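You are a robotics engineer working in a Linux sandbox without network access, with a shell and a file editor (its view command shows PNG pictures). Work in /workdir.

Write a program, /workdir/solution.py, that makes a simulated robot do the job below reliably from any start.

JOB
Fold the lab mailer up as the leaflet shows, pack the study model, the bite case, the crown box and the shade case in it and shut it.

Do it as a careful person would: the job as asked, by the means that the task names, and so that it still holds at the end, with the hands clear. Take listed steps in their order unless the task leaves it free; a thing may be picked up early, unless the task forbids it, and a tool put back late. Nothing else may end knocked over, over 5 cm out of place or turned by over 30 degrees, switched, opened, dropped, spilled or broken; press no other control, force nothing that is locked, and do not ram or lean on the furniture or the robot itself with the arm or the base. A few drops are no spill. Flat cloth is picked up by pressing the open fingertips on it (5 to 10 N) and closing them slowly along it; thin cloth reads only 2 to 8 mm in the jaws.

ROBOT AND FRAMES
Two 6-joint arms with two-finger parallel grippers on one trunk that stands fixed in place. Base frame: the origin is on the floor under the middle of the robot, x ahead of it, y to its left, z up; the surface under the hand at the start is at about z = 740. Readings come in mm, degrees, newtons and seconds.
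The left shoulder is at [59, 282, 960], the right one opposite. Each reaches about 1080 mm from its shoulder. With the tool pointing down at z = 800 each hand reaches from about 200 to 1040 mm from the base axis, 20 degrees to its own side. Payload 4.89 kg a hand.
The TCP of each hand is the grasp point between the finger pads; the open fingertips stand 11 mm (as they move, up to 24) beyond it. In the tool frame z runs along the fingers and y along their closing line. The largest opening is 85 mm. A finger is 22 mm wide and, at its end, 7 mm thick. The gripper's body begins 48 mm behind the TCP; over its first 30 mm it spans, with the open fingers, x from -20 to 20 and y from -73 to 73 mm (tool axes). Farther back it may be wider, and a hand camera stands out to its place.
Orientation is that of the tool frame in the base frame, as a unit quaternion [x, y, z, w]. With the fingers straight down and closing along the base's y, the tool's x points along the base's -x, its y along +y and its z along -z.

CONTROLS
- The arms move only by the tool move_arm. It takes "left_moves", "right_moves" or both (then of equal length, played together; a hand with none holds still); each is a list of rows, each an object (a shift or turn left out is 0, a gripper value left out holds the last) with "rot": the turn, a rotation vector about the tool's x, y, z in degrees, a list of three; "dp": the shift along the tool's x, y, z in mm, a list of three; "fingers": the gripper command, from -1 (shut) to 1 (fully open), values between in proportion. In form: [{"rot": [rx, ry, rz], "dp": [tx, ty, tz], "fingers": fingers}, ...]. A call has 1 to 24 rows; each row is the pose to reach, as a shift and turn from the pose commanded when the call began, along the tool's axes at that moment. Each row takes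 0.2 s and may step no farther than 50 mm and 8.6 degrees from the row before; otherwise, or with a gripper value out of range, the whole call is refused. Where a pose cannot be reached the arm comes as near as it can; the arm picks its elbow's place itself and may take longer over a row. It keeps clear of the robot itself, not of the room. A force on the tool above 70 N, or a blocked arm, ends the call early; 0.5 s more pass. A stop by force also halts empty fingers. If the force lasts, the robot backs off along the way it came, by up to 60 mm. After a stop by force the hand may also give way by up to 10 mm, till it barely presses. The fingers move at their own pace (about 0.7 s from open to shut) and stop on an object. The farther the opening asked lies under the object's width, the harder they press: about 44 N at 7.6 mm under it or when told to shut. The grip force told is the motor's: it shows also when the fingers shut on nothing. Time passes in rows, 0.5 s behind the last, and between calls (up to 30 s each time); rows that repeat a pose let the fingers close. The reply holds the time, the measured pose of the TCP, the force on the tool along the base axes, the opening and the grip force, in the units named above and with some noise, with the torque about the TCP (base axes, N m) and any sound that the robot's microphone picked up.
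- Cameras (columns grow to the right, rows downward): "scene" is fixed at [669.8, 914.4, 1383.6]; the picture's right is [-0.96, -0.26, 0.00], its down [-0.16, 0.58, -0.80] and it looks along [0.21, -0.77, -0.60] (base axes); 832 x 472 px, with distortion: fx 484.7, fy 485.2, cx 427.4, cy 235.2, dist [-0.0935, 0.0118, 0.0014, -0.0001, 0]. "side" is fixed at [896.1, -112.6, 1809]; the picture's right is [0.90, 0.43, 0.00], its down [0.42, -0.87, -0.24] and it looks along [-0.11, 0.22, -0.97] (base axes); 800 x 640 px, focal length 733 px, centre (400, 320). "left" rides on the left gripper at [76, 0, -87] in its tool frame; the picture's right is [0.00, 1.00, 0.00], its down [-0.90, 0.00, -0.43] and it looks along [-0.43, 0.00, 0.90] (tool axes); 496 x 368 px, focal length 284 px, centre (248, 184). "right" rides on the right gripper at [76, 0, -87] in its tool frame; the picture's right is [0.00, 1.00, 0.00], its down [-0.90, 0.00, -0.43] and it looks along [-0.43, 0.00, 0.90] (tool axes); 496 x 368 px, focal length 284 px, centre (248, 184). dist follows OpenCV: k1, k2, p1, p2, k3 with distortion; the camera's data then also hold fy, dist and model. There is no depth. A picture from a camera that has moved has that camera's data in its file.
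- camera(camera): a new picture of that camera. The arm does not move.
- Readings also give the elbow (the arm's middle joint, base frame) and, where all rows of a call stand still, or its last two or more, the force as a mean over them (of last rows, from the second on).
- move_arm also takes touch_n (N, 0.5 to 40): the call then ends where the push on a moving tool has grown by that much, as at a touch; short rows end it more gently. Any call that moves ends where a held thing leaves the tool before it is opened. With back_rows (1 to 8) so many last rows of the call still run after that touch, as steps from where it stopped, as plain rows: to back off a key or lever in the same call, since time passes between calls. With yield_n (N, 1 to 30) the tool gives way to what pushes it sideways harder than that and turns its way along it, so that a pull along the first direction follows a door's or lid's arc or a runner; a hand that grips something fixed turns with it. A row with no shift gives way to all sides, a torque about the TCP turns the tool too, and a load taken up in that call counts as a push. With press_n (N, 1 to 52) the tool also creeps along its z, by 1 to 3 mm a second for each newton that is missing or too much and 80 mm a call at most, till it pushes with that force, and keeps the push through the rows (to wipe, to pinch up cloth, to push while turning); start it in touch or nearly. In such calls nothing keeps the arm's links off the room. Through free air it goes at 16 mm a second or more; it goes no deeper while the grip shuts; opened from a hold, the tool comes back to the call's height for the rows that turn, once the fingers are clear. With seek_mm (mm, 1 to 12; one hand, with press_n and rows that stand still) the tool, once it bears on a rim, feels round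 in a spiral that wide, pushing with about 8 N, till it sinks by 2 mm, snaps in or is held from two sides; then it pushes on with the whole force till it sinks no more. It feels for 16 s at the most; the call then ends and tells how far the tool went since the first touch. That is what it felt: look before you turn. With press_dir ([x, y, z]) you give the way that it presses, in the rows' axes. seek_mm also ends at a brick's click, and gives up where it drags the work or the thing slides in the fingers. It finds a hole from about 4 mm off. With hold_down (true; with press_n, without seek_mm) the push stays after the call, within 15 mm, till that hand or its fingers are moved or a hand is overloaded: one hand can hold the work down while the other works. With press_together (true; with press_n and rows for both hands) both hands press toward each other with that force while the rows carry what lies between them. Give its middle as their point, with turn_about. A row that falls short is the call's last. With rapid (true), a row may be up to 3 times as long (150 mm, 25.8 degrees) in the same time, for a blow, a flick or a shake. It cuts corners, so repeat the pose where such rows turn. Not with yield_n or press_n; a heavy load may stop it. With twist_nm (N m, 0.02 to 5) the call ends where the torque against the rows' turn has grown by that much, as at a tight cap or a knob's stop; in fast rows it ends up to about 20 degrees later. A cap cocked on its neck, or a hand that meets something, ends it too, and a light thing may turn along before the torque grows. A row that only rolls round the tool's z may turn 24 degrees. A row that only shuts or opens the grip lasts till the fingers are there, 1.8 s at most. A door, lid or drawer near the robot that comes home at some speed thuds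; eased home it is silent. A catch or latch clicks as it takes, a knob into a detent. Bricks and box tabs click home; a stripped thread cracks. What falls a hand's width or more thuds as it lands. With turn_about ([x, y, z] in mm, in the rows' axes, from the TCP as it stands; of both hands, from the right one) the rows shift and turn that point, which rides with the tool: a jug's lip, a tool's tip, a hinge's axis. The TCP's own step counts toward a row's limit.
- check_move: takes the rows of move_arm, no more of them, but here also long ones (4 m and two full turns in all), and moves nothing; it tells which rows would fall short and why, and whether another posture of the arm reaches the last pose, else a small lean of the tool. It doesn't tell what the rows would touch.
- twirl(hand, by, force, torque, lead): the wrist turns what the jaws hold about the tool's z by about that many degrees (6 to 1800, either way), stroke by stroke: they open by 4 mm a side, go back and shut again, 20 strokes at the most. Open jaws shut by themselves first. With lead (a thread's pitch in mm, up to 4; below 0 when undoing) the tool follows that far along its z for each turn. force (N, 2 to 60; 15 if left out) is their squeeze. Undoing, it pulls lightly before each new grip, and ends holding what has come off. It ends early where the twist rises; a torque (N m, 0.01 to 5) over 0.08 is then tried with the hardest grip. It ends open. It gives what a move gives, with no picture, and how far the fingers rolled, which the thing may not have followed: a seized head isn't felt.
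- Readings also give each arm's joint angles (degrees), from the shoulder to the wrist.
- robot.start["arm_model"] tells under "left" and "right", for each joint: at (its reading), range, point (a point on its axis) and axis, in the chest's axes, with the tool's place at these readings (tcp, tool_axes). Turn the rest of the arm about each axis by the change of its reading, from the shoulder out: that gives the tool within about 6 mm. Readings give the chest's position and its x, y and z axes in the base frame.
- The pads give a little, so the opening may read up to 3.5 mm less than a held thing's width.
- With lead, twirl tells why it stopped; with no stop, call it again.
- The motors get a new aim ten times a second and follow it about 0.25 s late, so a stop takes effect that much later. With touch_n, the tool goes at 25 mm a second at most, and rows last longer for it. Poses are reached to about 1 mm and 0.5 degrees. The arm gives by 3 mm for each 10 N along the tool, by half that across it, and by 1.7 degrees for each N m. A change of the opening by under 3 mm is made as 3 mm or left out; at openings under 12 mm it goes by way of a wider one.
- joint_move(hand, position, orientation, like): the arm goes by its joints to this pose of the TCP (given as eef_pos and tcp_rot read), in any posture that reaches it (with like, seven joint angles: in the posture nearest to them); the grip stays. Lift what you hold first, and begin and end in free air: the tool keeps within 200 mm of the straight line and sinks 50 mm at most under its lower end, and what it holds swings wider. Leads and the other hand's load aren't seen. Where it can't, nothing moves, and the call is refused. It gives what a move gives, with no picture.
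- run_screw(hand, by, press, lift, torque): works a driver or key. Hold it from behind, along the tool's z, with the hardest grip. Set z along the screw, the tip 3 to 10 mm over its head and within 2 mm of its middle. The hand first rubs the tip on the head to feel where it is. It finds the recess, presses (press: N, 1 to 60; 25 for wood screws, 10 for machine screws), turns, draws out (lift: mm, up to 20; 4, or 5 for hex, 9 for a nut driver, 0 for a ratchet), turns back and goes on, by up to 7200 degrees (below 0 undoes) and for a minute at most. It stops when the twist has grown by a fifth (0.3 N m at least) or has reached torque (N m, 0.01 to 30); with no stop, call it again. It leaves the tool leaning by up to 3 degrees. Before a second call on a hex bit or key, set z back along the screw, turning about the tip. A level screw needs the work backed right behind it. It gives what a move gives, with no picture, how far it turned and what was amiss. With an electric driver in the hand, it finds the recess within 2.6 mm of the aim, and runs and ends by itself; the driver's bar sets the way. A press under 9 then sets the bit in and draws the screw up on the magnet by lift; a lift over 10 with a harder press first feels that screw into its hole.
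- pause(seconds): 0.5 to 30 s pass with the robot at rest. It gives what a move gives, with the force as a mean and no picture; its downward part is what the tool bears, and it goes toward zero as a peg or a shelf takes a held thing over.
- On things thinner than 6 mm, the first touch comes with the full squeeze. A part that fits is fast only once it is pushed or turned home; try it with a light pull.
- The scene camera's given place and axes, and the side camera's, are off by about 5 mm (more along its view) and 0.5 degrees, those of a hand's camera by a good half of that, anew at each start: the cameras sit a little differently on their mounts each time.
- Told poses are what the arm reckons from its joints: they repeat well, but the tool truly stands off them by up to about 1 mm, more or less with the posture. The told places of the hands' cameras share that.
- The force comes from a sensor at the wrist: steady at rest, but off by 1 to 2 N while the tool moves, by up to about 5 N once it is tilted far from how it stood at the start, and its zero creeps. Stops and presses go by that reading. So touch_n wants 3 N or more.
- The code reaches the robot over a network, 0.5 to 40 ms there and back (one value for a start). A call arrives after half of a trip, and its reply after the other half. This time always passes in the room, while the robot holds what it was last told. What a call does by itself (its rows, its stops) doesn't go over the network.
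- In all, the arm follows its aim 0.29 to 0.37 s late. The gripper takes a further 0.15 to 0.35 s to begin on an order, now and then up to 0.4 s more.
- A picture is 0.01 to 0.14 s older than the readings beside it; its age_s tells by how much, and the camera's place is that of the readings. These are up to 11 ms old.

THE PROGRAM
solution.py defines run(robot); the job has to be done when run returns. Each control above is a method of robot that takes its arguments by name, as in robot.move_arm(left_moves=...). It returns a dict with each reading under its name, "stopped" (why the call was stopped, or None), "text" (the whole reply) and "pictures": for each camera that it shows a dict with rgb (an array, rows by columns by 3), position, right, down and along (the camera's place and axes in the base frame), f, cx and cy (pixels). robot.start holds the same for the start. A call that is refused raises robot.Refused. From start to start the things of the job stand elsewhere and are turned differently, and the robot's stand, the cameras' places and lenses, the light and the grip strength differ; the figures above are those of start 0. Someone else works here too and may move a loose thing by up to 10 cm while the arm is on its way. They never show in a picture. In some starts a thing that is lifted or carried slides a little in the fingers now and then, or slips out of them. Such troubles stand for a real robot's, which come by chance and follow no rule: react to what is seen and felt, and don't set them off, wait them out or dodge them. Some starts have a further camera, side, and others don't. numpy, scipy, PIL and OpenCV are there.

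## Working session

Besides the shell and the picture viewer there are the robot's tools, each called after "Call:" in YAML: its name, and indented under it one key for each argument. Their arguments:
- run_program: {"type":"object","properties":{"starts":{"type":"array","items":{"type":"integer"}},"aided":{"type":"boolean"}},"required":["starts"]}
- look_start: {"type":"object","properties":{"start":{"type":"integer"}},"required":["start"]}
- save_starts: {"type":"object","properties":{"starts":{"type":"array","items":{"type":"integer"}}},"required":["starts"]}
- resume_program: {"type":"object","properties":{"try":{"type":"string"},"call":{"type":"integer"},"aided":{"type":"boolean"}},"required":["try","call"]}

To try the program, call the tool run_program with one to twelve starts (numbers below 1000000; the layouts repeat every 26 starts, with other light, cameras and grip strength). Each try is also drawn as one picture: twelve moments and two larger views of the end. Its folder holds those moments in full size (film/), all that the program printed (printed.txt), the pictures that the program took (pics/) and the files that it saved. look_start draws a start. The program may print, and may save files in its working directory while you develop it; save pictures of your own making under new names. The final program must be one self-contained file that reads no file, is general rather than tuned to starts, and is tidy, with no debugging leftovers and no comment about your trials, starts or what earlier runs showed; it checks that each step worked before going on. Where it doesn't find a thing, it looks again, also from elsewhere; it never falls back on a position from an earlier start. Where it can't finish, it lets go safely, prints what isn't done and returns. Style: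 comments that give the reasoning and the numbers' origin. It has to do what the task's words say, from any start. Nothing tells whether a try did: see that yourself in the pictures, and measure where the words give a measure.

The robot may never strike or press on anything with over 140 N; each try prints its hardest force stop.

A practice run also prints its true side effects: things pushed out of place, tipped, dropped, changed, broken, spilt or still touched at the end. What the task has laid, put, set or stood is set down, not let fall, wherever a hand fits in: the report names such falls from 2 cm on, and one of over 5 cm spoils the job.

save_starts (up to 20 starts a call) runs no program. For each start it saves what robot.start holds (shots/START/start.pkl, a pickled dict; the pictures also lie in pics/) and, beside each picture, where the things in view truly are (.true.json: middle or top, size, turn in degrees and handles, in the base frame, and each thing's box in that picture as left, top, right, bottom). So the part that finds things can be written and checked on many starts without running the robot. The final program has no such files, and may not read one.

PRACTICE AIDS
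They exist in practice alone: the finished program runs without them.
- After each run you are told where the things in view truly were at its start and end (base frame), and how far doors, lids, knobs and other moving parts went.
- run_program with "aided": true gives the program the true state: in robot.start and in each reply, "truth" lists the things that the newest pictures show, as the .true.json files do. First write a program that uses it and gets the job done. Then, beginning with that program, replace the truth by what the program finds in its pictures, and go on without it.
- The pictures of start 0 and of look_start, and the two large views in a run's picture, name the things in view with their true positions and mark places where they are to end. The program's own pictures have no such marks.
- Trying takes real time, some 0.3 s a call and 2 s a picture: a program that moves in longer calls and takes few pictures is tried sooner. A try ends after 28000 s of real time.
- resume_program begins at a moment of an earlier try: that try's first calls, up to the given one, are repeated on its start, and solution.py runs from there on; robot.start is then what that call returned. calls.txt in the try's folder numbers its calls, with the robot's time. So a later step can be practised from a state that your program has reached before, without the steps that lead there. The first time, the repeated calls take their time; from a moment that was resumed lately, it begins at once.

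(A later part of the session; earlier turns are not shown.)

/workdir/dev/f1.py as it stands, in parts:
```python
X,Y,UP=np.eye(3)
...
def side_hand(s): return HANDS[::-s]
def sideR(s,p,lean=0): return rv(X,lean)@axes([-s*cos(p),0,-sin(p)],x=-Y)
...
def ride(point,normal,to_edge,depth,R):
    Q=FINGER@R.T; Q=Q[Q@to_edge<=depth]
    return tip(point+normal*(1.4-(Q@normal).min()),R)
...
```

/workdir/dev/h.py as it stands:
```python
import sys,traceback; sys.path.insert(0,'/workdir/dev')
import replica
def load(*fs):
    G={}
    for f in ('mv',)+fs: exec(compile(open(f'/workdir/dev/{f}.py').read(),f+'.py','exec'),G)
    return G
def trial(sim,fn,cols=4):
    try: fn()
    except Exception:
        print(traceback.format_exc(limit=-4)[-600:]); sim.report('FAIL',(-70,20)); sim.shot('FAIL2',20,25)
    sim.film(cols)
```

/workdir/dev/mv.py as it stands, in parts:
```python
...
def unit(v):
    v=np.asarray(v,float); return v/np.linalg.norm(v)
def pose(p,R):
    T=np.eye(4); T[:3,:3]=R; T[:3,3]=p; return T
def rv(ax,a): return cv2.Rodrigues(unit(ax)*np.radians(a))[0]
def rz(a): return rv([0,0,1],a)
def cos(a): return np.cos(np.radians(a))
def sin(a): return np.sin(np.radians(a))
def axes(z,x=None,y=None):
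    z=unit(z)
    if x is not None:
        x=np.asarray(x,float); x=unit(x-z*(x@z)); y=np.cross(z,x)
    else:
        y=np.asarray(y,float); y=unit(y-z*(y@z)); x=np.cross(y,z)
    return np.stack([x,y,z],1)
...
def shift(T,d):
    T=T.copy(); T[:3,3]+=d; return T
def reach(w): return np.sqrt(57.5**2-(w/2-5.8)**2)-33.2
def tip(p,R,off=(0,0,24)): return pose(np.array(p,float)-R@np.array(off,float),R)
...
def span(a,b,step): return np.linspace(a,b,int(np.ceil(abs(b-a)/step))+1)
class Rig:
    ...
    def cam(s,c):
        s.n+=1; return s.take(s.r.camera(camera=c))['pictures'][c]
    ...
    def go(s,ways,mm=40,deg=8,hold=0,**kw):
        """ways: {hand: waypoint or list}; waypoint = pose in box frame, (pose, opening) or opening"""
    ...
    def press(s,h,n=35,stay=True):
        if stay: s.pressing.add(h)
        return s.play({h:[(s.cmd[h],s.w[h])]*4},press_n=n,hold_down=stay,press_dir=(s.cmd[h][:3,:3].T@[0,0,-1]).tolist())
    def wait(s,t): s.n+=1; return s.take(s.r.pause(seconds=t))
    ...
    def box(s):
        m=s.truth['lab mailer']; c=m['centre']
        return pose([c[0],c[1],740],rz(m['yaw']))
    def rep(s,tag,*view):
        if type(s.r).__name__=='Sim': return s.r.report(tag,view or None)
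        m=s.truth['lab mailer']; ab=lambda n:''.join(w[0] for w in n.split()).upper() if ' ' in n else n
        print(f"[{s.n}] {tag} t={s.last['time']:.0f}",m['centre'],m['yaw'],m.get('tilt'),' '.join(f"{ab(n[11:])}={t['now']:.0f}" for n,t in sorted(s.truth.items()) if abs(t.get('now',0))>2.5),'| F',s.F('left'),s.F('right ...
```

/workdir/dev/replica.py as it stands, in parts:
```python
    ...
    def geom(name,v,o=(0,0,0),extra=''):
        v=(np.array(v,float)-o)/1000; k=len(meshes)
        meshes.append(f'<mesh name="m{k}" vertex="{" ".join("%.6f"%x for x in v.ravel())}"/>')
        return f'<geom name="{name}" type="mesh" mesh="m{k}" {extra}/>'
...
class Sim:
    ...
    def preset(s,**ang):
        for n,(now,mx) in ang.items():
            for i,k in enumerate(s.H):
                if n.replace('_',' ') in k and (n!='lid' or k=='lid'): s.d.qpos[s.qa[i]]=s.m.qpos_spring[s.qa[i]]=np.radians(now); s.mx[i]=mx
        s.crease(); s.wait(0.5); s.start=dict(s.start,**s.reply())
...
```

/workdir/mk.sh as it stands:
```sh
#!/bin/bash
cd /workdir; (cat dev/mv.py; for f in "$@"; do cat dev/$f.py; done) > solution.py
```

```bash
cd /workdir
cat > dev/f2.py <<'E'
HINGE=np.array([0,56.5,62.3]); LID=109.6
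def overR(s,tilt=0,lean=0):
    """fingers down, closing along y, camera on side s; tilt>0: wrist toward the front, lean>0: wrist outward"""
    return rv(X,tilt)@axes([-s*sin(lean),0,-cos(lean)],x=s*X)
def spread(p,R,w): return tip(p,R,(0,0,reach(w))),w
def slide(g,s,d):
    f,h=side_hand(s)
    g.go({f:(shift(g.at(f),2*UP),0)},hold=2)
    g.go({h:shift(g.at(h),UP*90)})
    g.go({h:tip([-s*130,-40,190],sideR(-s,70,14))})
    T=g.at(f)
    g.go({f:[shift(T,[0,d[1],0]),shift(T,d)]},mm=15,hold=1)
    g.B=g.B@pose(d,np.eye(3)); T=g.at(f)
    g.go({f:(T,50)},hold=1); g.go({f:shift(T,[0,-30,90])}); g.rep('slid',-60,25)
def wing(g,s):
    f,h=side_hand(s)
    R=axes([-s*cos(12),0,-sin(12)],x=UP)
    def at(x,y,w): return spread([s*x,y+w/2,128],R,w)
    def on(a):
        r=np.interp(a,[60,120],[38,42])
        return at(87+r*cos(a)+1.4*sin(a),56.5-r*sin(a)+np.interp(a,[0,50,90,120],[13.4,6,2,-1]),54)
    g.go({f:[at(200,-30,54),at(200,85,54),at(125,85,54)]}); g.rep('behind',-90+s*50,30,600,(0,30,110))
    g.go({f:[on(a) for a in span(-5,60,8)]}); g.rep('60',-90+s*50,30,600,(0,30,110))
    g.go({f:[on(a) for a in span(60,124,8)]}); g.rep('124',-90+s*50,30,600,(0,30,110))
    g.go({f:[at(62,y,w) for y,w in zip(np.linspace(22,53,6),np.linspace(54,6,6))]+[(at(62,53,6)[0],0)]},hold=3); g.rep('pinched',-90+s*50,30,600,(0,30,110))
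    return [at(62,22,62),at(120,22,62),at(180,22,62)]
def lid_flaps(g):
    R=overR(-1,0,0)
    g.go({'left':[spread([-130,0,270],R,70),spread([20,56.5,270],R,70)],'right':spread([200,-40,150],sideR(1,50,20),54)})
    g.go({'left':(spread([20,56.5,160],R,0)[0],70)}); g.go({'left':0},hold=2); g.rep('top held',-60,25,600,(0,30,110))
    out_r=wing(g,1)
    def on(t):
        p=HINGE+LID*UP+40*np.array([0,-sin(t),cos(t)])+1.4*np.array([0,cos(t),sin(t)])
        return spread(p+[20,-25,0],R,50)
    g.go({'left':50},hold=1); g.go({'left':spread([20,56.5,212],R,50)})
    g.go({'left':[on(t) for t in span(0,108,9)]},hold=2); g.rep('tuck',-20,15,600,(0,30,110))
    g.go({'left':[on(t) for t in span(108,48,20)]+[spread([20,-10,260],R,50),spread([-200,-30,240],overR(-1,0,40),54)]}); g.rep('tuck free')
    out_l=wing(g,-1)
    g.wait(2)
    g.go({'left':62,'right':62},hold=2); g.go({'left':out_l,'right':out_r}); g.rep('wings',-60,25,600,(0,30,110))
def shut(g,s=1):
    f,h=side_hand(s); V=(-20,12,550,(0,0,90))
    RH=overR(-s,0,22)
    g.go({h:[spread([-s*170,0,130],RH,70),spread([-s*112,0,90],RH,70),spread([-s*102,0,66],RH,70)],f:[spread([s*180,20,260],overR(s,0,30),0),spread([0,90,240],overR(s),0)]})
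    g.press(h,25); g.rep('held',*V)
    def lid(a,v): return HINGE+v*np.array([0,-sin(a),cos(a)])+1.4*np.array([0,cos(a),sin(a)])
    def tuck(a,t,d): return HINGE+LID*np.array([0,-sin(a),cos(a)])+d*np.array([0,-sin(a+t),cos(a+t)])+1.4*np.array([0,cos(a+t),sin(a+t)])
    def push(a): return ride(lid(a,92)-1.4*np.array([0,cos(a),sin(a)]),np.array([0,cos(a),sin(a)]),np.array([0,-sin(a),cos(a)]),19,overR(s))
    g.go({f:[push(-10)]+[push(a) for a in span(-10,62,6)]},hold=2); g.rep('62',*V)
    g.go({f:[push(a) for a in span(62,26,12)]+[spread([0,0,190],overR(s),64)]}); g.rep('free',*V)
    def both(a,t,d,b,extra=0):
        P1,P2=tuck(a,t,d),lid(a,LID-b); u=unit(P2-P1); w=np.linalg.norm(P2-P1)+extra
        return spread(P2-u*w/2,overR(s,np.degrees(np.arctan2(u[2],u[1]))),w)
    way=[both(np.interp(k,[0,1],[38,53]),np.interp(k,[0,1],[64,109]),40,np.interp(k,[0,1],[16,36])) for k in span(0,1,.1)]
    g.go({f:[(shift(way[0][0],25*UP),way[0][1]),way[0]]},mm=12); g.rep('both',*V)
    g.go({f:way},hold=2); g.rep('folded',*V)
    g.go({f:[both(a,109,np.interp(a,[55,65],[40,30]),np.interp(a,[55,65],[36,40])) for a in span(53,65,2)]},hold=1); g.rep('entered',*V)
    g.go({f:[both(65,109,30,40,14)]},hold=1)
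    R=both(65,109,30,40)[0][:3,:3]
    g.go({f:[(shift(g.at(f),[0,0,30]),g.w[f]),spread([0,-25,150],overR(s,10),0)]}); g.rep('let go',*V)
    g.go({f:[push(a) for a in span(45,86,4)]},hold=1); g.rep('86',*V)
    g.press(f,12,False); g.rep('pressed',*V); g.wait(10); g.rep('dwelt')
    g.go({f:shift(g.at(f),UP*40)},mm=6); g.rep('released',*V)
    g.go({h:shift(g.at(h),[-s*40,0,60]),f:shift(g.at(f),[s*100,0,100])}); g.wait(5); g.rep('end',*V)
E
cat > dev/t3.py <<'E'
from h import *
G=load('f1','f2'); globals().update(G)
B=pose([665,175,740],rz(-90))
sim=replica.Sim(B,570,items={'blk':([665,175,756],[100,80,26],90)})
sim.m.geom_pos[sim.m.geom('TRAY ZONE').id][1]=-5
sim.latched={'left','right'}
sim.preset(back_wall=(88,141),front_wall=(87,140),ear=(90,162),outer_wall=(90,91),wall_top=(90,95),inner_wall=(90,110))
g=Rig(sim); g.B=B
def f():
    lid_flaps(g); shut(g)
trial(sim,f,5)
E
cd dev && time python t3.py 2>&1 | cut -c1-250 | sed -E 's/[LR][FB]E=[-0-9/]+ //g; s/[LR](OW|WT|IW)=[-0-9/]+ ?//g'
```

```text
== top held t=6 [665.  175.  741.5] yaw -90.0 FW=87/140 BW=90/141 
     touch: L pad > tuck flap 4, L pad > lid 7
== behind t=10 [665.  175.  741.5] yaw -90.0 FW=87/140 BW=90/141 
     touch: L pad > lid 7, L pad > tuck flap 4
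== 60 t=13 [664.3 176.1 741.6] yaw -90.4 FW=87/140 BW=90/141 RLW=61/61 
     touch: L pad > lid 19, L pad > tuck flap 9, R backing > R lid wing 4, R pad > R lid wing 4
== 124 t=15 [664.7 175.9 741.6] yaw -90.2 FW=87/140 BW=90/141 RLW=125/125 
     touch: L pad > lid 16, L pad > tuck flap 8, R pad > R lid wing 3
== pinched t=17 [664.5 175.  741.5] yaw -90.1 FW=87/140 BW=90/141 RLW=180/180 
     touch: L pad > lid 17, L pad > tuck flap 8, R pad > R lid wing 7, R pad > lid 9
== tuck t=22 [665.6 174.7 741.5] yaw -90.2 FW=87/140 BW=90/141 TF=108/108 RLW=180/180 
     touch: L pad > lid 11, R pad > lid 27, L pad > tuck flap 8, R pad > R lid wing 18
== tuck free t=24 [664.2 174.6 741.5] yaw -90.0 FW=87/140 BW=90/141 TF=58/108 RLW=180/180 
     touch: R pad > lid 16, L pad > tuck flap 3, R pad > R lid wing 14
== behind t=31 [664.  174.5 741.5] yaw -90.0 FW=87/140 BW=90/141 TF=58/108 RLW=180/180 
     touch: R pad > lid 17, R pad > R lid wing 11
     WARN: left joint6 margin 0, left UNREACHABLE -167
== 60 t=33 [662.1 172.9 741.5] yaw -88.8 FW=87/140 BW=90/141 TF=58/108 LLW=56/56 RLW=180/180 
     touch: R pad > lid 14, R pad > R lid wing 9, L backing > L lid wing 3, L pad > L lid wing 3
     WARN: left UNREACHABLE -158, left joint6 margin 0
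== 124 t=35 [663.7 173.9 741.6] yaw -90.0 FW=87/140 BW=89/141 TF=58/108 LLW=125/125 RLW=180/180 
     touch: R pad > lid 17, L pad > L lid wing 3, R pad > R lid wing 12
     WARN: left UNREACHABLE -157, left joint6 margin 0
== pinched t=37 [664.5 174.5 741.5] yaw -90.0 FW=87/140 BW=90/141 TF=58/108 LLW=180/180 RLW=180/180 
     touch: R pad > lid 17, L pad > L lid wing 6, R pad > R lid wing 8, L pad > lid 9
     WARN: left UNREACHABLE -153, left joint6 margin 0
== wings t=42 [666.3 174.4 741.5] yaw -90.1 FW=87/140 BW=89/141 TF=58/108 LLW=108/180 RLW=112/180 
     touch: L pad > lid 9, R pad > lid 8, L pad > L lid wing 6, R pad > R lid wing 5
     WARN: left UNREACHABLE -163, left joint6 margin 0
== held t=49 [666.3 174.4 741.4] yaw -90.1 FW=87/140 BW=89/141 TF=58/108 LLW=108/180 RLW=112/180 
     touch: L pad > L wall top 6
     WARN: left UNREACHABLE -152, left joint6 margin 0, right joint3 margin 0, right UNREACHABLE -270
== 62 t=53 [  300.6   155.5 -1014.2] yaw -43.4 FW=87/140 BW=88/141 lid=8/23 TF=57/108 LLW=108/180 RLW=112/180 
     touch: L pad > L wall top 14, R backing > lid 4, R coupler > tuck flap 7, R knuckle > tuck flap 2, R coupler > lid 7
     WARN: right UNREACHABLE -208, right joint3 margin 0
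== free t=55 [  -422.5    135.6 -24043.7] yaw -133.6 FW=87/140 BW=88/141 lid=8/23 TF=57/108 LLW=108/180 RLW=112/180 
== both t=56 [ -1073.7    144.2 -68188.1] yaw -173.7 FW=87/140 BW=88/141 lid=8/23 TF=57/108 LLW=108/180 RLW=112/180 
== folded t=59 [  -2373.      159.9 -216143.5] yaw 11.2 FW=87/140 BW=88/141 lid=8/23 TF=57/108 LLW=108/180 RLW=112/180 
== entered t=61 [  -3229.8     228.9 -357797.1] yaw -46.5 FW=87/140 BW=88/141 lid=8/23 TF=57/108 LLW=108/180 RLW=112/180 
== let go t=63 [  -3952.3     262.4 -512519.2] yaw -127.6 FW=87/140 BW=88/141 lid=8/23 TF=57/108 LLW=108/180 RLW=112/180 
== 86 t=66 [  -5302.3     272.8 -870743. ] yaw 62.8 FW=87/140 BW=88/141 lid=8/23 TF=57/108 LLW=108/180 RLW=112/180 
== pressed t=71 [   -7532.5      268.6 -1665079.2] yaw -144.8 FW=87/140 BW=88/141 lid=8/23 TF=57/108 LLW=108/180 RLW=112/180 
     touch: R pad > table 2
== dwelt t=81 [  -11908.9      337.  -3963393.8] yaw -15.5 FW=87/140 BW=88/141 lid=8/23 TF=57/108 LLW=108/180 RLW=112/180 
     touch: R pad > table 2
== released t=83 [  -12686.3      379.  -4451620.6] yaw -40.2 FW=87/140 BW=88/141 lid=8/23 TF=57/108 LLW=108/180 RLW=112/180 
     touch: R pad > table 2
== end t=90 [  -15978.5      405.4 -6980986.7] yaw -133.6 FW=87/140 BW=88/141 lid=8/23 TF=57/108 LLW=108/180 RLW=112/180 
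real	0m26.584s
user	0m28.820s
sys	0m0.080s
```

```bash
cd /workdir && python - <<'E'
s=open('dev/f2.py').read()
s=s.replace("R=axes([-s*cos(12),0,-sin(12)],x=UP)","R=overR(s,0,76)").replace("'right':spread([200,-40,150],sideR(1,50,20),54)","'right':spread([200,-40,170],overR(1,0,50),54)")
s=s.replace("def shut(g,s=1)","def shut(g,s=-1)").replace("spread([-s*102,0,66],RH,70)","spread([-s*100,0,66],RH,70)")
open('dev/f2.py','w').write(s)
E
cat > dev/flt.sh <<'E'
#!/bin/bash
cut -c1-330 | sed -E 's/[LR][FB]E=[-0-9/]+ //g; s/[LR](OW|WT|IW)=[-0-9/]+ ?//g'
E
chmod +x dev/flt.sh; cd dev && time python t3.py 2>&1 | ./flt.sh
```

```text
== top held t=6 [665.  175.  741.5] yaw -90.0 FW=87/140 BW=90/141 
     touch: L pad > tuck flap 4, L pad > lid 7
== behind t=8 [665.  175.  741.5] yaw -90.0 FW=87/140 BW=90/141 
     touch: L pad > lid 7, L pad > tuck flap 4
== 60 t=11 [664.3 176.1 741.6] yaw -90.4 FW=87/140 BW=90/141 RLW=61/61 
     touch: L pad > lid 18, L pad > tuck flap 9, R backing > R lid wing 3, R pad > R lid wing 4
== 124 t=13 [664.7 175.8 741.5] yaw -90.1 FW=87/140 BW=90/141 RLW=125/125 
     touch: L pad > lid 14, L pad > tuck flap 7, R pad > R lid wing 3
== pinched t=15 [664.4 175.  741.5] yaw -90.1 FW=87/140 BW=90/141 RLW=180/180 
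     touch: L pad > lid 16, L pad > tuck flap 8, R pad > R lid wing 7, R pad > lid 10
== tuck t=20 [665.4 174.8 741.5] yaw -90.1 FW=87/140 BW=90/141 TF=108/108 RLW=180/180 
     touch: L pad > lid 11, R pad > lid 31, L pad > tuck flap 8, R pad > R lid wing 19
== tuck free t=22 [664.3 174.9 741.6] yaw -90.0 FW=87/140 BW=90/141 TF=58/108 RLW=180/180 
     touch: R pad > lid 17, L pad > tuck flap 2, R pad > R lid wing 17
== behind t=25 [664.3 174.9 741.6] yaw -90.0 FW=87/140 BW=90/141 TF=58/108 RLW=180/180 
     touch: R pad > lid 9, R pad > R lid wing 7
== 60 t=27 [662.4 173.5 741.6] yaw -89.1 FW=87/140 BW=89/141 TF=58/108 LLW=58/58 RLW=180/180 
     touch: R pad > lid 16, R pad > R lid wing 12, L backing > L lid wing 3, L pad > L lid wing 4
== 124 t=29 [663.8 174.1 741.5] yaw -89.9 FW=87/140 BW=89/141 TF=58/108 LLW=126/126 RLW=180/180 
     touch: R pad > lid 14, L pad > L lid wing 3, R pad > R lid wing 12
== pinched t=31 [664.5 174.8 741.6] yaw -90.0 FW=87/140 BW=90/141 TF=58/108 LLW=180/180 RLW=180/180 
     touch: R pad > lid 20, L pad > L lid wing 6, R pad > R lid wing 11, L pad > lid 9
== wings t=36 [666.  174.6 741.5] yaw -90.1 FW=87/140 BW=89/141 TF=58/108 LLW=108/180 RLW=112/180 
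     touch: L pad > lid 8, R pad > lid 7, L pad > L lid wing 5, R pad > R lid wing 5
== held t=40 [666.  174.6 741.4] yaw -90.1 FW=87/140 BW=89/141 TF=58/108 LLW=108/180 RLW=112/180 
     touch: R pad > R wall top 6
== 62 t=44 [634.1 187.  741.5] yaw -72.8 FW=87/140 BW=91/141 lid=52/52 TF=58/108 LLW=108/180 RLW=112/180 
     touch: R pad > R wall top 14, L backing > lid 4, L pad > lid 3
== free t=45 [630.8 187.7 741.5] yaw -71.4 FW=87/140 BW=90/141 lid=26/52 TF=58/108 LLW=108/180 RLW=112/180 
     touch: L pad > lid 3, R pad > R wall top 10
== both t=47 [631.6 188.3 741.4] yaw -71.9 FW=87/140 BW=85/141 lid=42/52 TF=83/108 LLW=108/180 RLW=112/180 
     touch: R pad > R wall top 10, L pad > tuck flap 6
== folded t=50 [678.5 199.5 741.5] yaw -75.8 FW=87/140 BW=91/141 lid=66/66 TF=70/108 LLW=108/180 RLW=112/180 
     touch: L pad > tuck flap 7, R pad > R wall top 9, R pad > R outer wall 6
== entered t=52 [679.2 199.9 741.5] yaw -75.9 FW=87/140 BW=91/141 lid=72/72 TF=68/108 LLW=108/180 RLW=112/180 
     touch: L pad > tuck flap 2
== let go t=53 [679.1 199.8 741.5] yaw -76.0 FW=87/140 BW=91/141 lid=39/72 TF=58/108 LLW=108/180 RLW=112/180 
     touch: L pad > tuck flap 2, L pad > lid 2
== 86 t=56 [698.9 203.6 741.5] yaw -74.5 FW=87/140 BW=91/141 lid=74/74 TF=68/108 LLW=108/180 RLW=112/180 
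     touch: L pad > tuck flap 2, L backing > tuck flap 1
== pressed t=62 [727.2 212.2 741.5] yaw -73.9 FW=91/140 BW=91/141 lid=86/86 TF=56/108 LLW=108/180 RLW=112/180 
     touch: L pad > tuck flap 1, L backing > tuck flap 3, L coupler > tuck flap 4, L pad > table 8
== dwelt t=72 [728.3 212.4 741.5] yaw -73.9 FW=90/140 BW=91/141 lid=85/86 TF=58/108 LLW=108/180 RLW=112/180 
     touch: L pad > table 5, L coupler > tuck flap 2
== released t=73 [728.4 212.4 741.5] yaw -73.9 FW=87/140 BW=91/141 lid=65/86 TF=64/108 LLW=108/180 RLW=112/180 
     touch: L pad > table 5, L coupler > tuck flap 2
== end t=81 [729.6 213.9 741.6] yaw -74.4 FW=87/140 BW=91/141 lid=50/86 TF=58/108 LLW=108/180 RLW=112/180 
     touch: L coupler > tuck flap 2
real	0m29.142s
user	0m31.436s
sys	0m0.117s
```

View /workdir/v/sim.png

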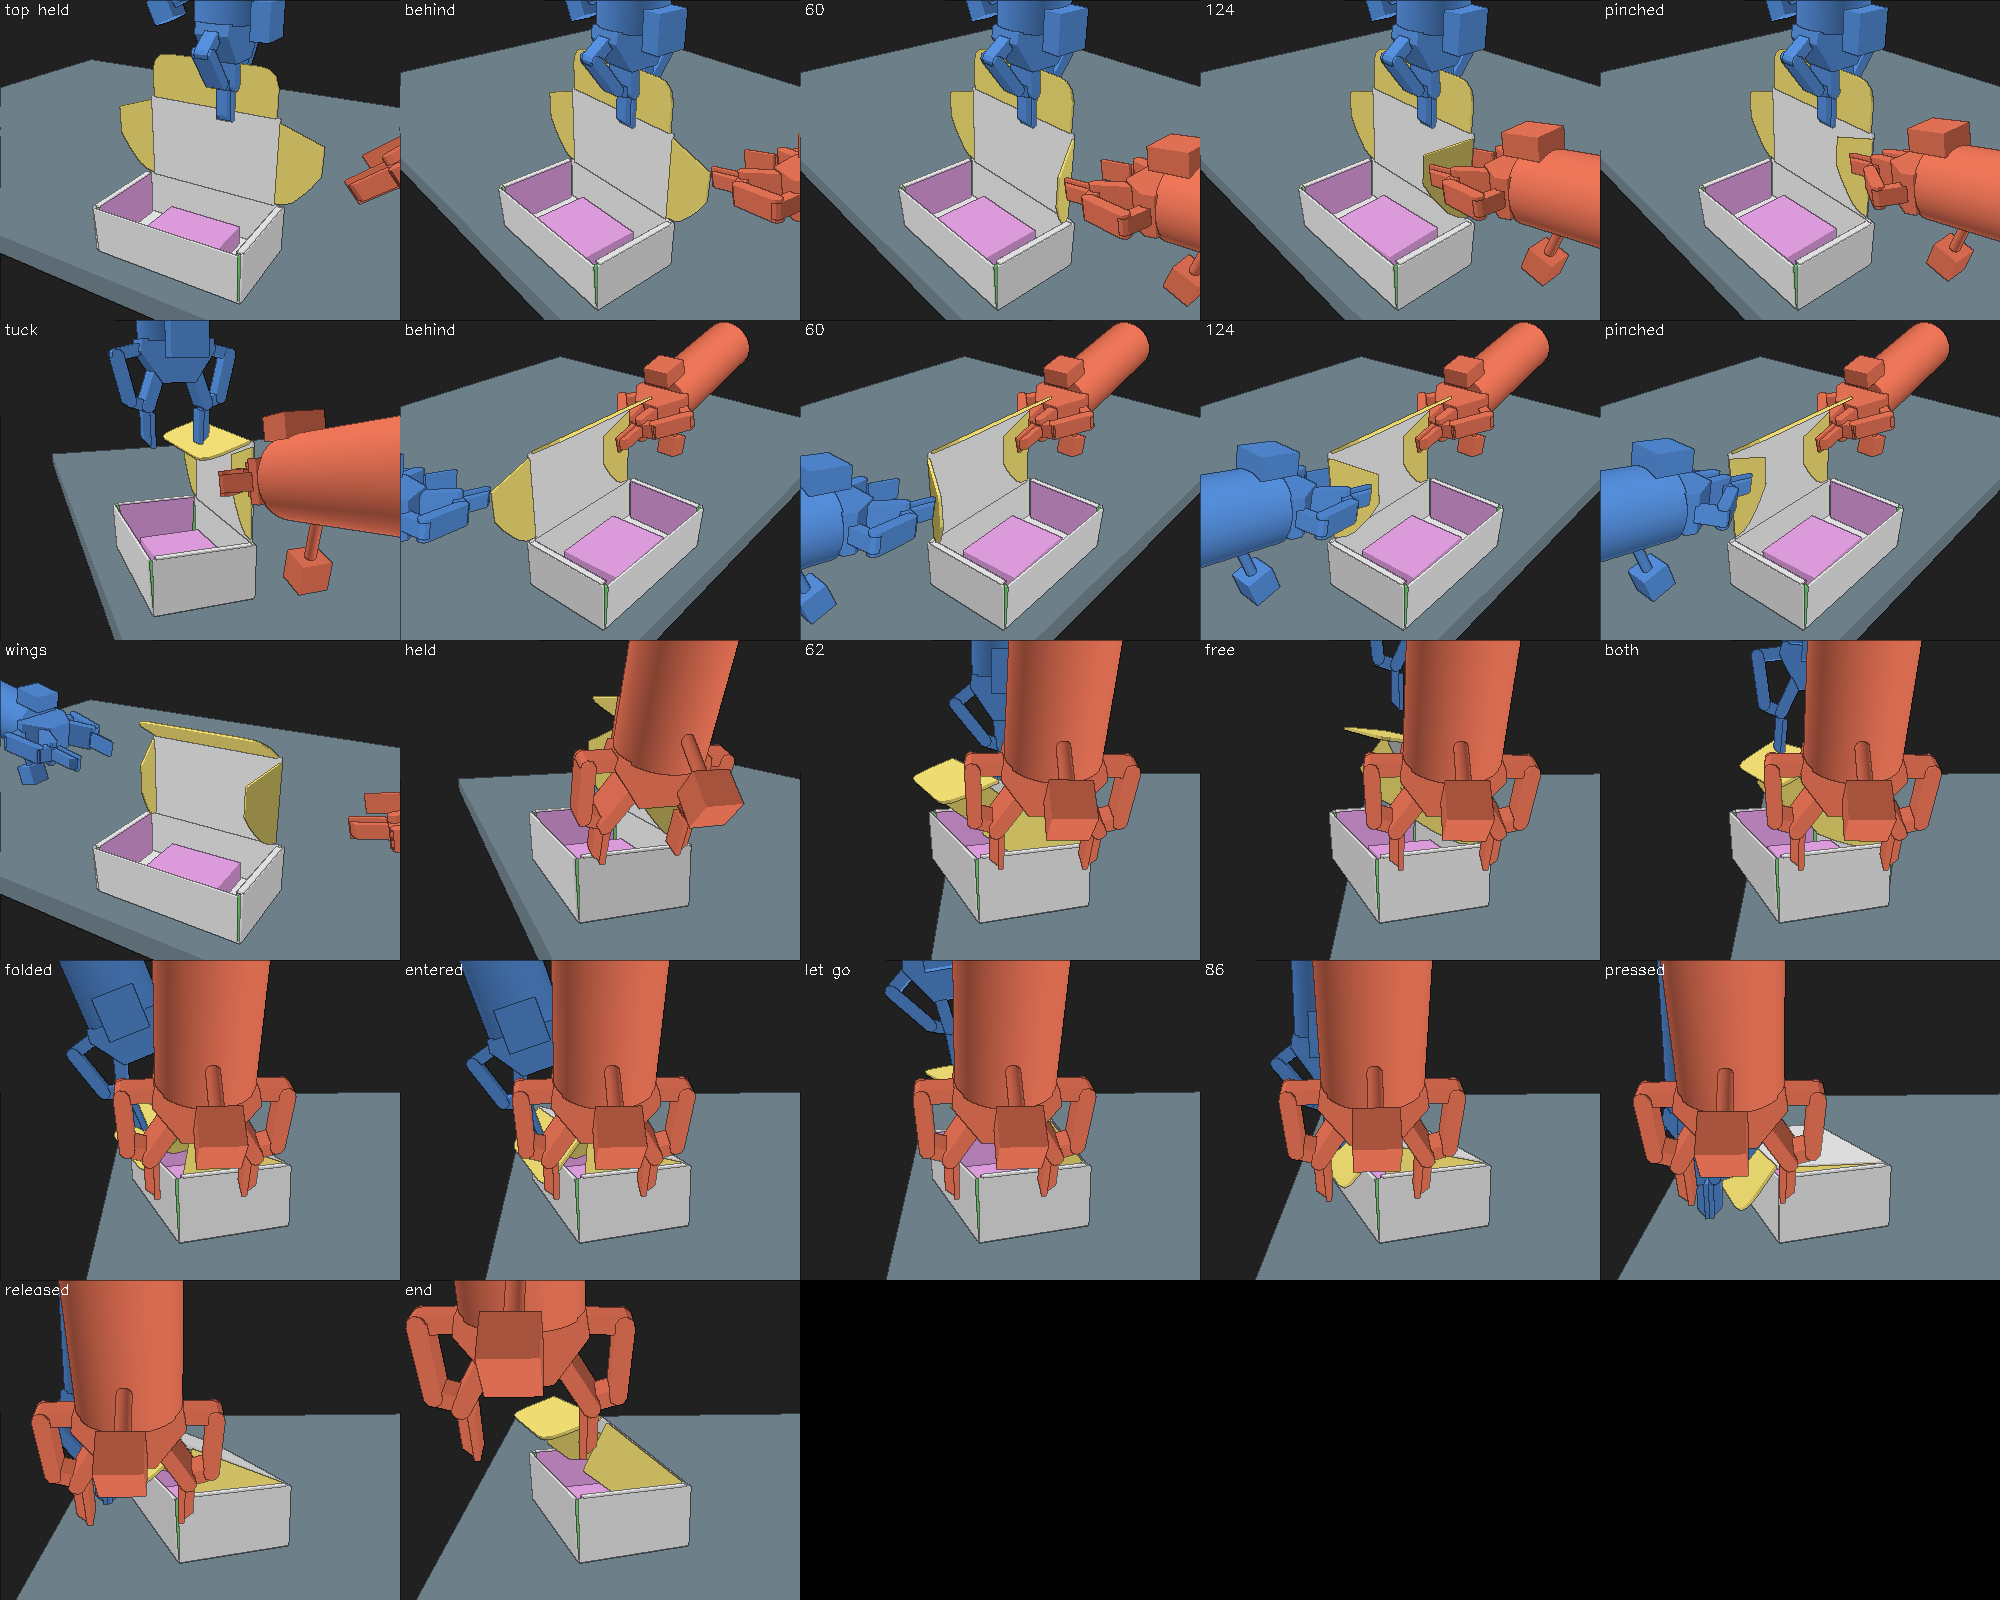

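```bash
cd /workdir && python - <<'E'
s=open('dev/f2.py').read()
s=s.replace("RH=overR(-s,0,22)","RH=overR(-s,25,10)")
s=s.replace("h:[spread([-s*170,0,130],RH,70),spread([-s*112,0,90],RH,70),spread([-s*100,0,66],RH,70)]","h:[spread([-s*170,-40,130],RH,0),spread([-s*110,-36,90],RH,0),spread([-s*102,-36,68],RH,0)]")
s=s.replace("g.press(h,25); g.rep('held',*V)","g.press(h,30); g.rep('held',*V)").replace("V=(-20,12,550,(0,0,90))","V=(-150,15,500,(0,0,90))")
open('dev/f2.py','w').write(s)
E
cd dev && time python t3.py 2>&1 | ./flt.sh | tail -26; python -c "
import cv2; im=cv2.imread('/workdir/v/sim.png'); cv2.imwrite('/workdir/v/a.png',im[640:])"
```

```text
== wings t=36 [666.  174.6 741.5] yaw -90.1 FW=87/140 BW=89/141 TF=58/108 LLW=108/180 RLW=112/180 
     touch: L pad > lid 8, R pad > lid 7, L pad > L lid wing 5, R pad > R lid wing 5
== held t=44 [665.8 174.8 741.4] yaw -90.0 FW=87/140 BW=89/141 TF=58/108 LLW=108/180 RLW=112/180 
     touch: R pad > R wall top 34
== 62 t=48 [533.9 157.1 767.8] yaw -16.3 FW=87/140 BW=91/141 lid=16/21 TF=46/108 LLW=108/180 RLW=112/180 
     touch: R pad > R wall top 35, L backing > lid 3, L coupler > tuck flap 6, L pad > lid 8, L coupler > lid 4, R housing > tuck flap 2
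== free t=49 [575.9 184.2 755.1] yaw -42.9 FW=87/140 BW=90/141 lid=7/21 TF=58/108 LLW=108/180 RLW=112/180 
     touch: L pad > lid 8, R housing > tuck flap 1, R pad > R wall top 27, L coupler > lid 0, L pad > tuck flap 1
== both t=51 [580.  190.1 767. ] yaw -43.1 FW=88/140 BW=85/141 lid=68/68 TF=57/108 LLW=108/180 RLW=112/180 
     touch: R pad > R wall top 26, L pad > tuck flap 17
== folded t=54 [577.7 189.4 741.5] yaw -45.2 FW=87/140 BW=83/141 lid=71/92 TF=58/108 LLW=108/180 RLW=112/180 
     touch: L pad > tuck flap 33, L pad > lid 10
== entered t=55 [577.2 188.4 741.5] yaw -45.4 FW=87/140 BW=83/141 lid=81/92 TF=58/108 LLW=108/180 RLW=112/180 
     touch: L pad > lid 2
== let go t=57 [569.6 181.4 741.5] yaw -48.7 FW=87/140 BW=83/141 lid=50/92 TF=58/108 LLW=108/180 RLW=112/180 
     touch: L pad > lid 5
== 86 t=60 [569.2 181.3 741.5] yaw -48.8 FW=87/140 BW=83/141 lid=83/92 TF=58/108 LLW=108/180 RLW=112/180 
     touch: L pad > lid 8, R coupler > tuck flap 2
== pressed t=62 [569.2 180.6 741.4] yaw -49.0 FW=91/140 BW=84/141 lid=90/92 TF=49/108 LLW=108/180 RLW=112/180 
     touch: L pad > lid 12
== dwelt t=72 [570.  174.4 741.5] yaw -51.3 FW=87/140 BW=91/141 lid=82/92 TF=58/108 LLW=108/180 RLW=112/180 
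     touch: L pad > lid 9
== released t=73 [570.  174.3 741.4] yaw -51.3 FW=87/140 BW=91/141 lid=76/92 TF=58/108 LLW=108/180 RLW=112/180 
     touch: L pad > lid 9, R knuckle > lid 1, R coupler > lid 1
== end t=81 [  -1425.8     202.8 -235802.1] yaw -42.2 FW=87/140 BW=88/141 lid=48/92 TF=57/108 LLW=108/180 RLW=112/180 
     touch: R knuckle > lid 1, R coupler > lid 1
real	0m29.521s
user	0m31.785s
sys	0m0.108s
```

```bash
cd /workdir && python - <<'E'
s=open('dev/f2.py').read()
a=s.index("    RH=overR(-s,25,10)"); b=s.index("    g.press(h,30)")
s=s[:a]+'''    RH=axes([s*cos(7),0,-sin(7)],x=UP)
    def rest(x,z): return tip([-s*x,0,z],RH,(-11,0,reach(60))),60
    g.go({h:[spread([-s*175,10,150],sideR(-s,20),60),rest(150,110),rest(95.5,85),rest(95.5,67)],f:[spread([s*180,20,260],overR(s,0,30),0),spread([0,90,240],overR(s),0)]})
'''+s[b:]
s=s.replace("g.press(h,30)","g.press(h,25)")
open('dev/f2.py','w').write(s)
E
cd dev && time python t3.py 2>&1 | ./flt.sh | tail -26; python -c "
import cv2; im=cv2.imread('/workdir/v/sim.png'); cv2.imwrite('/workdir/v/a.png',im[640:])"
```

```text
== both t=50 [664.7 174.9 741.4] yaw -89.6 FW=87/140 BW=91/141 lid=38/61 TF=63/108 LLW=108/180 RLW=112/180 
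     touch: R pad > R wall top 6, L pad > tuck flap 1
     WARN: right w2/table -29, right w1/table -17, right fore/table -20
== folded t=53 [665.2 175.1 741.4] yaw -89.8 FW=87/140 BW=85/141 lid=60/61 TF=99/108 LLW=108/180 RLW=112/180 
     touch: L pad > tuck flap 4, R pad > R wall top 7, L pad > lid 2
     WARN: right w2/table -29, right w1/table -17, right fore/table -20
== entered t=55 [665.6 175.2 741.4] yaw -89.9 FW=86/140 BW=85/141 lid=72/72 TF=95/108 LLW=108/180 RLW=112/180 
     touch: L pad > lid 2, L pad > tuck flap 5, R pad > R wall top 7
     WARN: right w2/table -29, right w1/table -17, right fore/table -20
== let go t=56 [665.3 175.2 741.4] yaw -89.9 FW=85/140 BW=91/141 lid=38/72 TF=58/108 LLW=108/180 RLW=112/180 
     touch: L pad > lid 3, L pad > tuck flap 2, R pad > R wall top 7
     WARN: right w2/table -29, right w1/table -17, right fore/table -20
== 86 t=59 [664.9 175.2 741.4] yaw -89.9 FW=90/140 BW=91/141 lid=85/85 TF=57/108 LLW=108/180 RLW=112/180 
     touch: R pad > R wall top 7, L pad > tuck flap 3, L pad > lid 2
     WARN: right w2/table -29, right w1/table -17, right fore/table -20
== pressed t=60 [664.6 175.2 741.4] yaw -90.0 FW=91/140 BW=91/141 lid=87/87 TF=46/108 LLW=108/180 RLW=112/180 
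     touch: L pad > lid 13, R pad > R wall top 7
     WARN: right w2/table -29, right w1/table -17, right fore/table -20
== dwelt t=70 [664.2 175.2 741.4] yaw -90.0 FW=91/140 BW=91/141 lid=87/87 TF=46/108 LLW=108/180 RLW=112/180 
     touch: L pad > lid 4, R pad > R wall top 7
== released t=72 [664.4 175.2 741.4] yaw -90.0 FW=87/140 BW=91/141 lid=66/87 TF=58/108 LLW=108/180 RLW=112/180 
     touch: L pad > lid 10, R pad > R wall top 8
     WARN: right w2/table -29, right w1/table -17, right fore/table -20
== end t=80 [664.4 175.3 741.5] yaw -90.0 FW=87/140 BW=91/141 lid=52/87 TF=58/108 LLW=108/180 RLW=112/180 
     touch: L pad > lid 1, R pad > R wall top 6
     WARN: right w2/table -32, right w1/table -20, right fore/table -23, right wrist singular 9
real	0m32.714s
user	0m34.904s
sys	0m0.155s
```

```bash
cd /workdir && python - <<'E'
s=open('dev/f2.py').read()
s=s.replace("RH=axes([s*cos(7),0,-sin(7)],x=UP)","RH=axes([s*cos(19),0,-sin(19)],x=UP)").replace("tip([-s*x,0,z],RH,(-11,0,reach(60))),60","tip([-s*x,-14,z],RH,(-11,0,reach(48))),48")
s=s.replace("sideR(-s,20),60)","sideR(-s,25),48)")
a=s.index("    g.go({f:[both(65,109,30,40,14)]}"); b=s.index("    g.press(f,12,False)")
s=s[:a]+'''    def rear(a):
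        R=overR(s,np.interp(a,[68,86],[18,6])); return spread(lid(a,np.interp(a,[68,86],[70,80]))-R[:,1]*R[1,1]/abs(R[1,1])*31,R,62)
    g.go({f:[both(65,109,30,40,22)]},hold=1); g.rep('let go',*V)
    g.go({f:[rear(a) for a in span(68,87,3)]},hold=1); g.rep('86',*V)
'''+s[b:]
open('dev/f2.py','w').write(s)
E
cd dev && time python t3.py 2>&1 | ./flt.sh | tail -26; python -c "
import cv2; im=cv2.imread('/workdir/v/sim.png'); cv2.imwrite('/workdir/v/a.png',im[640:])"
```

```text
== wings t=36 [666.  174.6 741.5] yaw -90.1 FW=87/140 BW=89/141 TF=58/108 LLW=108/180 RLW=112/180 
     touch: L pad > lid 8, R pad > lid 7, L pad > L lid wing 5, R pad > R lid wing 5
== held t=43 [665.7 174.6 741.4] yaw -90.1 FW=87/140 BW=89/141 TF=58/108 LLW=108/180 RLW=112/180 
     touch: R pad > R wall top 7
== 62 t=47 [664.1 175.1 741.4] yaw -89.4 FW=87/140 BW=91/141 lid=61/61 TF=58/108 LLW=108/180 RLW=112/180 
     touch: R pad > R wall top 8, L backing > lid 3, L pad > lid 4
== free t=48 [664.2 175.1 741.4] yaw -89.4 FW=87/140 BW=91/141 lid=32/61 TF=58/108 LLW=108/180 RLW=112/180 
     touch: L pad > lid 3, R pad > R wall top 7, L backing > lid 1
== both t=50 [664.3 175.1 741.4] yaw -89.3 FW=87/140 BW=91/141 lid=38/61 TF=64/108 LLW=108/180 RLW=112/180 
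     touch: R pad > R wall top 7, L pad > tuck flap 1
== folded t=53 [664.6 175.2 741.4] yaw -89.4 FW=87/140 BW=85/141 lid=60/61 TF=100/108 LLW=108/180 RLW=112/180 
     touch: L pad > tuck flap 4, R pad > R wall top 11, L pad > lid 1
== entered t=55 [665.  175.2 741.4] yaw -89.4 FW=87/140 BW=85/141 lid=71/71 TF=96/108 LLW=108/180 RLW=112/180 
     touch: L pad > lid 4, L pad > tuck flap 5, R pad > R wall top 7
== let go t=55 [664.6 175.2 741.4] yaw -89.4 FW=85/140 BW=91/141 lid=64/72 TF=99/108 LLW=108/180 RLW=112/180 
     touch: L pad > lid 5, L pad > tuck flap 5, R pad > R wall top 7
== 86 t=57 [664.1 175.3 741.4] yaw -89.3 FW=85/140 BW=91/141 lid=86/86 TF=92/108 LLW=108/180 RLW=112/180 
     touch: L pad > lid 5, R pad > R wall top 7, R pad > R lid wing 4
== pressed t=59 [664.1 175.3 741.4] yaw -89.3 FW=86/140 BW=91/141 lid=91/91 TF=88/108 LLW=108/180 RLW=112/180 
     touch: L pad > lid 13, R pad > R wall top 7
== dwelt t=69 [664.3 175.4 741.4] yaw -89.0 FW=86/140 BW=91/141 lid=91/91 TF=88/108 LLW=108/180 RLW=112/180 
     touch: L pad > lid 13, R pad > R wall top 7
== released t=70 [664.5 175.4 741.4] yaw -89.0 FW=86/140 BW=91/141 lid=91/91 TF=88/108 LLW=108/180 RLW=112/180 
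     touch: L pad > lid 13, R pad > R wall top 8
== end t=78 [664.7 175.4 741.5] yaw -88.9 FW=86/140 BW=91/141 lid=91/91 TF=88/108 LLW=108/180 RLW=112/180 
     touch: R pad > R wall top 7
real	0m34.298s
user	0m36.652s
sys	0m0.093s
```

```bash
cd /workdir && cat > dev/x3.py <<'E'
def run(robot):
    g=Rig(robot); g.cam('side'); g.B=g.box(); g.w={'left':0,'right':6}; g.pressing={'left'}
    def again(t): g.cam('side'); g.rep(t); g.B=g.box()
    slide(g,1,[85,75,0]); again('slid'); lid_flaps(g); again('flaps'); shut(g); g.cam('side'); g.cam('left'); g.rep('end')
E
sed -i 's/g.go({h:shift(g.at(h),\[-s\*40,0,60\])/g.go({h:shift(g.at(h),[-s*60,0,60])/' dev/f2.py; ./mk.sh f1 f2 x3; sed -n '90,92p' runs/033_start23/calls.txt
```

```text
90 242.6 s move_arm
91 244.7 s move_arm
92 245.8 s move_arm
```

Call:
resume_program:
  try: "033_start23"
  call: 91
  aided: true

```text
start 23: the program ran to its end; ended at 359 s after 46 calls; force stops 0; side effects: none; picture: runs/034_start23/film.png
truly, at the start (base frame, mm): lab mailer middle [737.0, 18.0, 741.0], turned -109.0 degrees; study model middle [789.0, -324.0, 759.0], turned -22.0 degrees; lab mailer inside top [741.0, 17.0, 743.0], turned -109.0 degrees; bite case middle [868.0, -357.0, 758.0], turned -22.0 degrees; crown box middle [816.0, -250.0, 756.0], turned -22.0 degrees; shade case middle [896.0, -287.0, 755.0], turned -22.0 degrees; lab mailer front wall middle [655.0, 46.0, 741.0], turned to 0.0 degrees (shut 90.0, open 0.0); lab mailer left front ear middle [695.0, 159.0, 741.0], turned to -0.0 degrees (shut 90.0, open 0.0); lab mailer right front ear middle [618.0, -68.0, 741.0], turned to -0.0 degrees (shut 90.0, open 0.0); lab mailer left outer wall middle [779.0, 140.0, 741.0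], turned to -0.0 degrees (shut 90.0, open 0.0); lab mailer right inner wall middle [675.0, -168.0, 741.0], turned to 0.0 degrees (shut 90.0, open 0.0); lab mailer left wall top middle [789.0, 172.0, 741.0], turned to 0.0 degrees (shut 90.0, open 0.0); lab mailer left inner wall middle [800.0, 204.0, 741.0], turned to 0.0 degrees (shut 90.0, open 0.0); lab mailer right outer wall middle [696.0, -104.0, 741.0], turned to -0.0 degrees (shut 90.0, open 0.0); lab mailer right wall top middle [685.0, -136.0, 741.0], turned to 0.0 degrees (shut 90.0, open 0.0); lab mailer back wall middle [820.0, -10.0, 741.0], turned to -0.0 degrees (shut 90.0, open 0.0)
truly, at the end (base frame, mm): lab mailer middle [674.0, 179.0, 741.0], turned -91.0 degrees; study model middle [789.0, -324.0, 759.0], turned -22.0 degrees; bite case middle [868.0, -357.0, 758.0], turned -22.0 degrees; crown box middle [816.0, -250.0, 756.0], turned -22.0 degrees; shade case middle [896.0, -287.0, 755.0], turned -22.0 degrees; lab mailer right wall top middle [671.0, 84.0, 802.0], turned to 91.9 degrees (shut 90.0, open 0.0); lab mailer right lid wing middle [669.0, 97.0, 817.0], turned to 103.3 degrees (shut 90.0, open 0.0); lab mailer right outer wall middle [671.0, 81.0, 772.0], turned to 89.6 degrees (shut 90.0, open 0.0); lab mailer tuck flap middle [613.0, 181.0, 860.0], turned to 48.9 degrees (shut 90.0, open 0.0); lab mailer left lid wing middle [673.0, 263.0, 817.0], turned to 98.8 degrees (shut 90.0, open 0.0); lab mailer left wall top middle [676.0, 274.0, 802.0], turned to 92.4 degrees (shut 90.0, open 0.0); lab mailer lid middle [684.0, 179.0, 834.0], turned to 53.4 degrees (shut 90.0, open 0.0); lab mailer left outer wall middle [676.0, 278.0, 772.0], turned to 89.6 degrees (shut 90.0, open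 0.0); lab mailer left inner wall middle [676.0, 270.0, 772.0], turned to 86.9 degrees (shut 90.0, open 0.0); lab mailer front wall middle [618.0, 180.0, 772.0], turned to 90.8 degrees (shut 90.0, open 0.0); lab mailer back wall middle [729.0, 178.0, 772.0], turned to 91.2 degrees (shut 90.0, open 0.0)
truly, parts that move: lab mailer front wall turns from 90 (shut) to 0 (open) degrees: 0 at the start, 0 to 92.4 on the way, 90.8 at the end; lab mailer left front ear turns from 90 (shut) to 0 (open) degrees: -0 at the start, -0 to 94.2 on the way, 89.5 at the end; lab mailer right front ear turns from 90 (shut) to 0 (open) degrees: -0 at the start, -0 to 90 on the way, 89.5 at the end; lab mailer left outer wall turns from 90 (shut) to 0 (open) degrees: -0 at the start, -0 to 90.8 on the way, 89.6 at the end; lab mailer right inner wall turns from 90 (shut) to 0 (open) degrees: 0 at the start, 0 to 109.7 on the way, 87.4 at the end; lab mailer left wall top turns from 90 (shut) to 0 (open) degrees: 0 at the start, 0 to 93.9 on the way, 92.4 at the end; lab mailer left inner wall turns from 90 (shut) to 0 (open) degrees: 0 at the start, 0 to 110.2 on the way, 86.9 at the end; lab mailer right outer wall turns from 90 (shut) to 0 (open) degrees: -0 at the start, -0 to 90.4 on the way, 89.6 at the end
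=90 LIW=87 LLW=99 LOW=90 LWT=92 RBE=90 RFE=90 RIW=87 RLW=104 ROW=90 RWT=92 TF=53 | F [ 0.1  0.4 -0.1] [-1.5 -4.3 25.1] 0.0 48.4
[32] 62 t=323 [674.0, 178.0, 741.0] -91.0 0 BW=90 FW=90 LBE=90 LIW=87 LLW=99 LOW=90 LWT=92 lid=60 RBE=90 RFE=90 RIW=87 RLW=104 ROW=90 RWT=92 TF=53 | F [-0.3  1.7  1.7] [-1.5 -4.1 25.1] 0.0 48.8
[33] free t=324 [674.0, 178.0, 741.0] -91.0 0 BW=90 FW=90 LBE=90 LIW=87 LLW=99 LOW=90 LWT=92 lid=30 RBE=90 RFE=90 RIW=87 RLW=103 ROW=90 RWT=92 TF=52 | F [ 0.3 -0.1 -0.2] [-2.9 -2.2 24.3] 64.0 48.4
[34] both t=326 [674.0, 178.0, 741.0] -91.0 0 BW=90 FW=90 LBE=90 LIW=87 LLW=99 LOW=90 LWT=92 lid=36 RBE=90 RFE=90 RIW=87 RLW=103 ROW=90 RWT=92 TF=64 | F [-0.3 -0.8  2. ] [-3.3 -2.5 25.3] 51.2 48.4
[35] folded t=330 [674.0, 178.0, 741.0] -91.0 0 BW=90 FW=90 LBE=90 LIW=87 LLW=99 LOW=90 LWT=92 lid=52 RBE=90 RFE=90 RIW=87 RLW=103 ROW=90 RWT=92 TF=104 | F [ 0.4 -2.   0.9] [-3.2 -2.3 24.5] 46.8 48.4
[36] entered t=332 [674.0, 178.0, 741.0] -91.0 0 BW=90 FW=90 LBE=90 LIW=87 LLW=99 LOW=90 LWT=92 lid=61 RBE=90 RFE=90 RIW=87 RLW=103 ROW=90 RWT=92 TF=102 | F [ 0.2 -2.7  5.1] [-2.9 -2.4 24.1] 45.6 48.4
[37] let go t=334 [674.0, 178.0, 741.0] -91.0 0 BW=90 FW=89 LBE=90 LIW=87 LLW=99 LOW=90 LWT=92 lid=61 RBE=90 RFE=90 RIW=87 RLW=103 ROW=90 RWT=92 TF=83 | F [-0.6 -0.3  0.8] [-3.1 -2.4 24.4] 67.2 48.4
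[38] 86 t=336 [674.0, 178.0, 741.0] -91.0 0 BW=90 FW=89 LBE=90 LIW=87 LLW=99 LOW=90 LWT=92 lid=84 RBE=90 RFE=90 RIW=87 RLW=103 ROW=90 RWT=92 TF=58 | F [0.1 1.3 1.9] [-3.5 -3.1 24.6] 62.4 48.4
[39] pressed t=338 [674.0, 178.0, 741.0] -91.0 0 BW=90 FW=90 LBE=90 LIW=87 LLW=99 LOW=90 LWT=92 lid=86 RBE=90 RFE=90 RIW=87 RLW=103 ROW=90 RWT=92 TF=48 | F [-1.   0.9  8.1] [-3.6 -2.4 24.1] 63.2 48.0
[40] dwelt t=348 [674.0, 178.0, 741.0] -91.0 0 BW=90 FW=91 LBE=90 LIW=87 LLW=99 LOW=90 LWT=92 lid=86 RBE=90 RFE=90 RIW=87 RLW=103 ROW=90 RWT=92 TF=48 | F [-0.9  1.1  7.3] [-3.5 -2.8 24.1] 62.8 48.0
[41] released t=350 [674.0, 178.0, 741.0] -91.0 0 BW=90 FW=91 LBE=90 LIW=87 LLW=99 LOW=90 LWT=92 lid=62 RBE=90 RFE=90 RIW=87 RLW=103 ROW=90 RWT=92 TF=48 | F [ 0.6  0.7 -0.1] [-3.2 -3.1 24.5] 62.0 48.4
[44] end t=359 [674.0, 179.0, 741.0] -91.0 0 BW=90 FW=91 LBE=90 LIW=87 LLW=99 LOW=90 LWT=92 lid=53 RBE=90 RFE=90 RIW=87 RLW=103 ROW=90 RWT=92 TF=49 | F [0.2 0.4 0. ] [-4.8 -2.2  2.2] 62.0 48.0
[46] end t=359 [674.0, 179.0, 741.0] -91.0 0 BW=90 FW=91 LBE=90 LFE=90 LIW=87 LLW=99 LOW=90 LWT=92 lid=53 RBE=90 RFE=90 RIW=87 RLW=103 ROW=90 RWT=92 TF=49 | F [0.2 0.4 0. ] [-4.8 -2.2  2.2] 62.0 48.0
```

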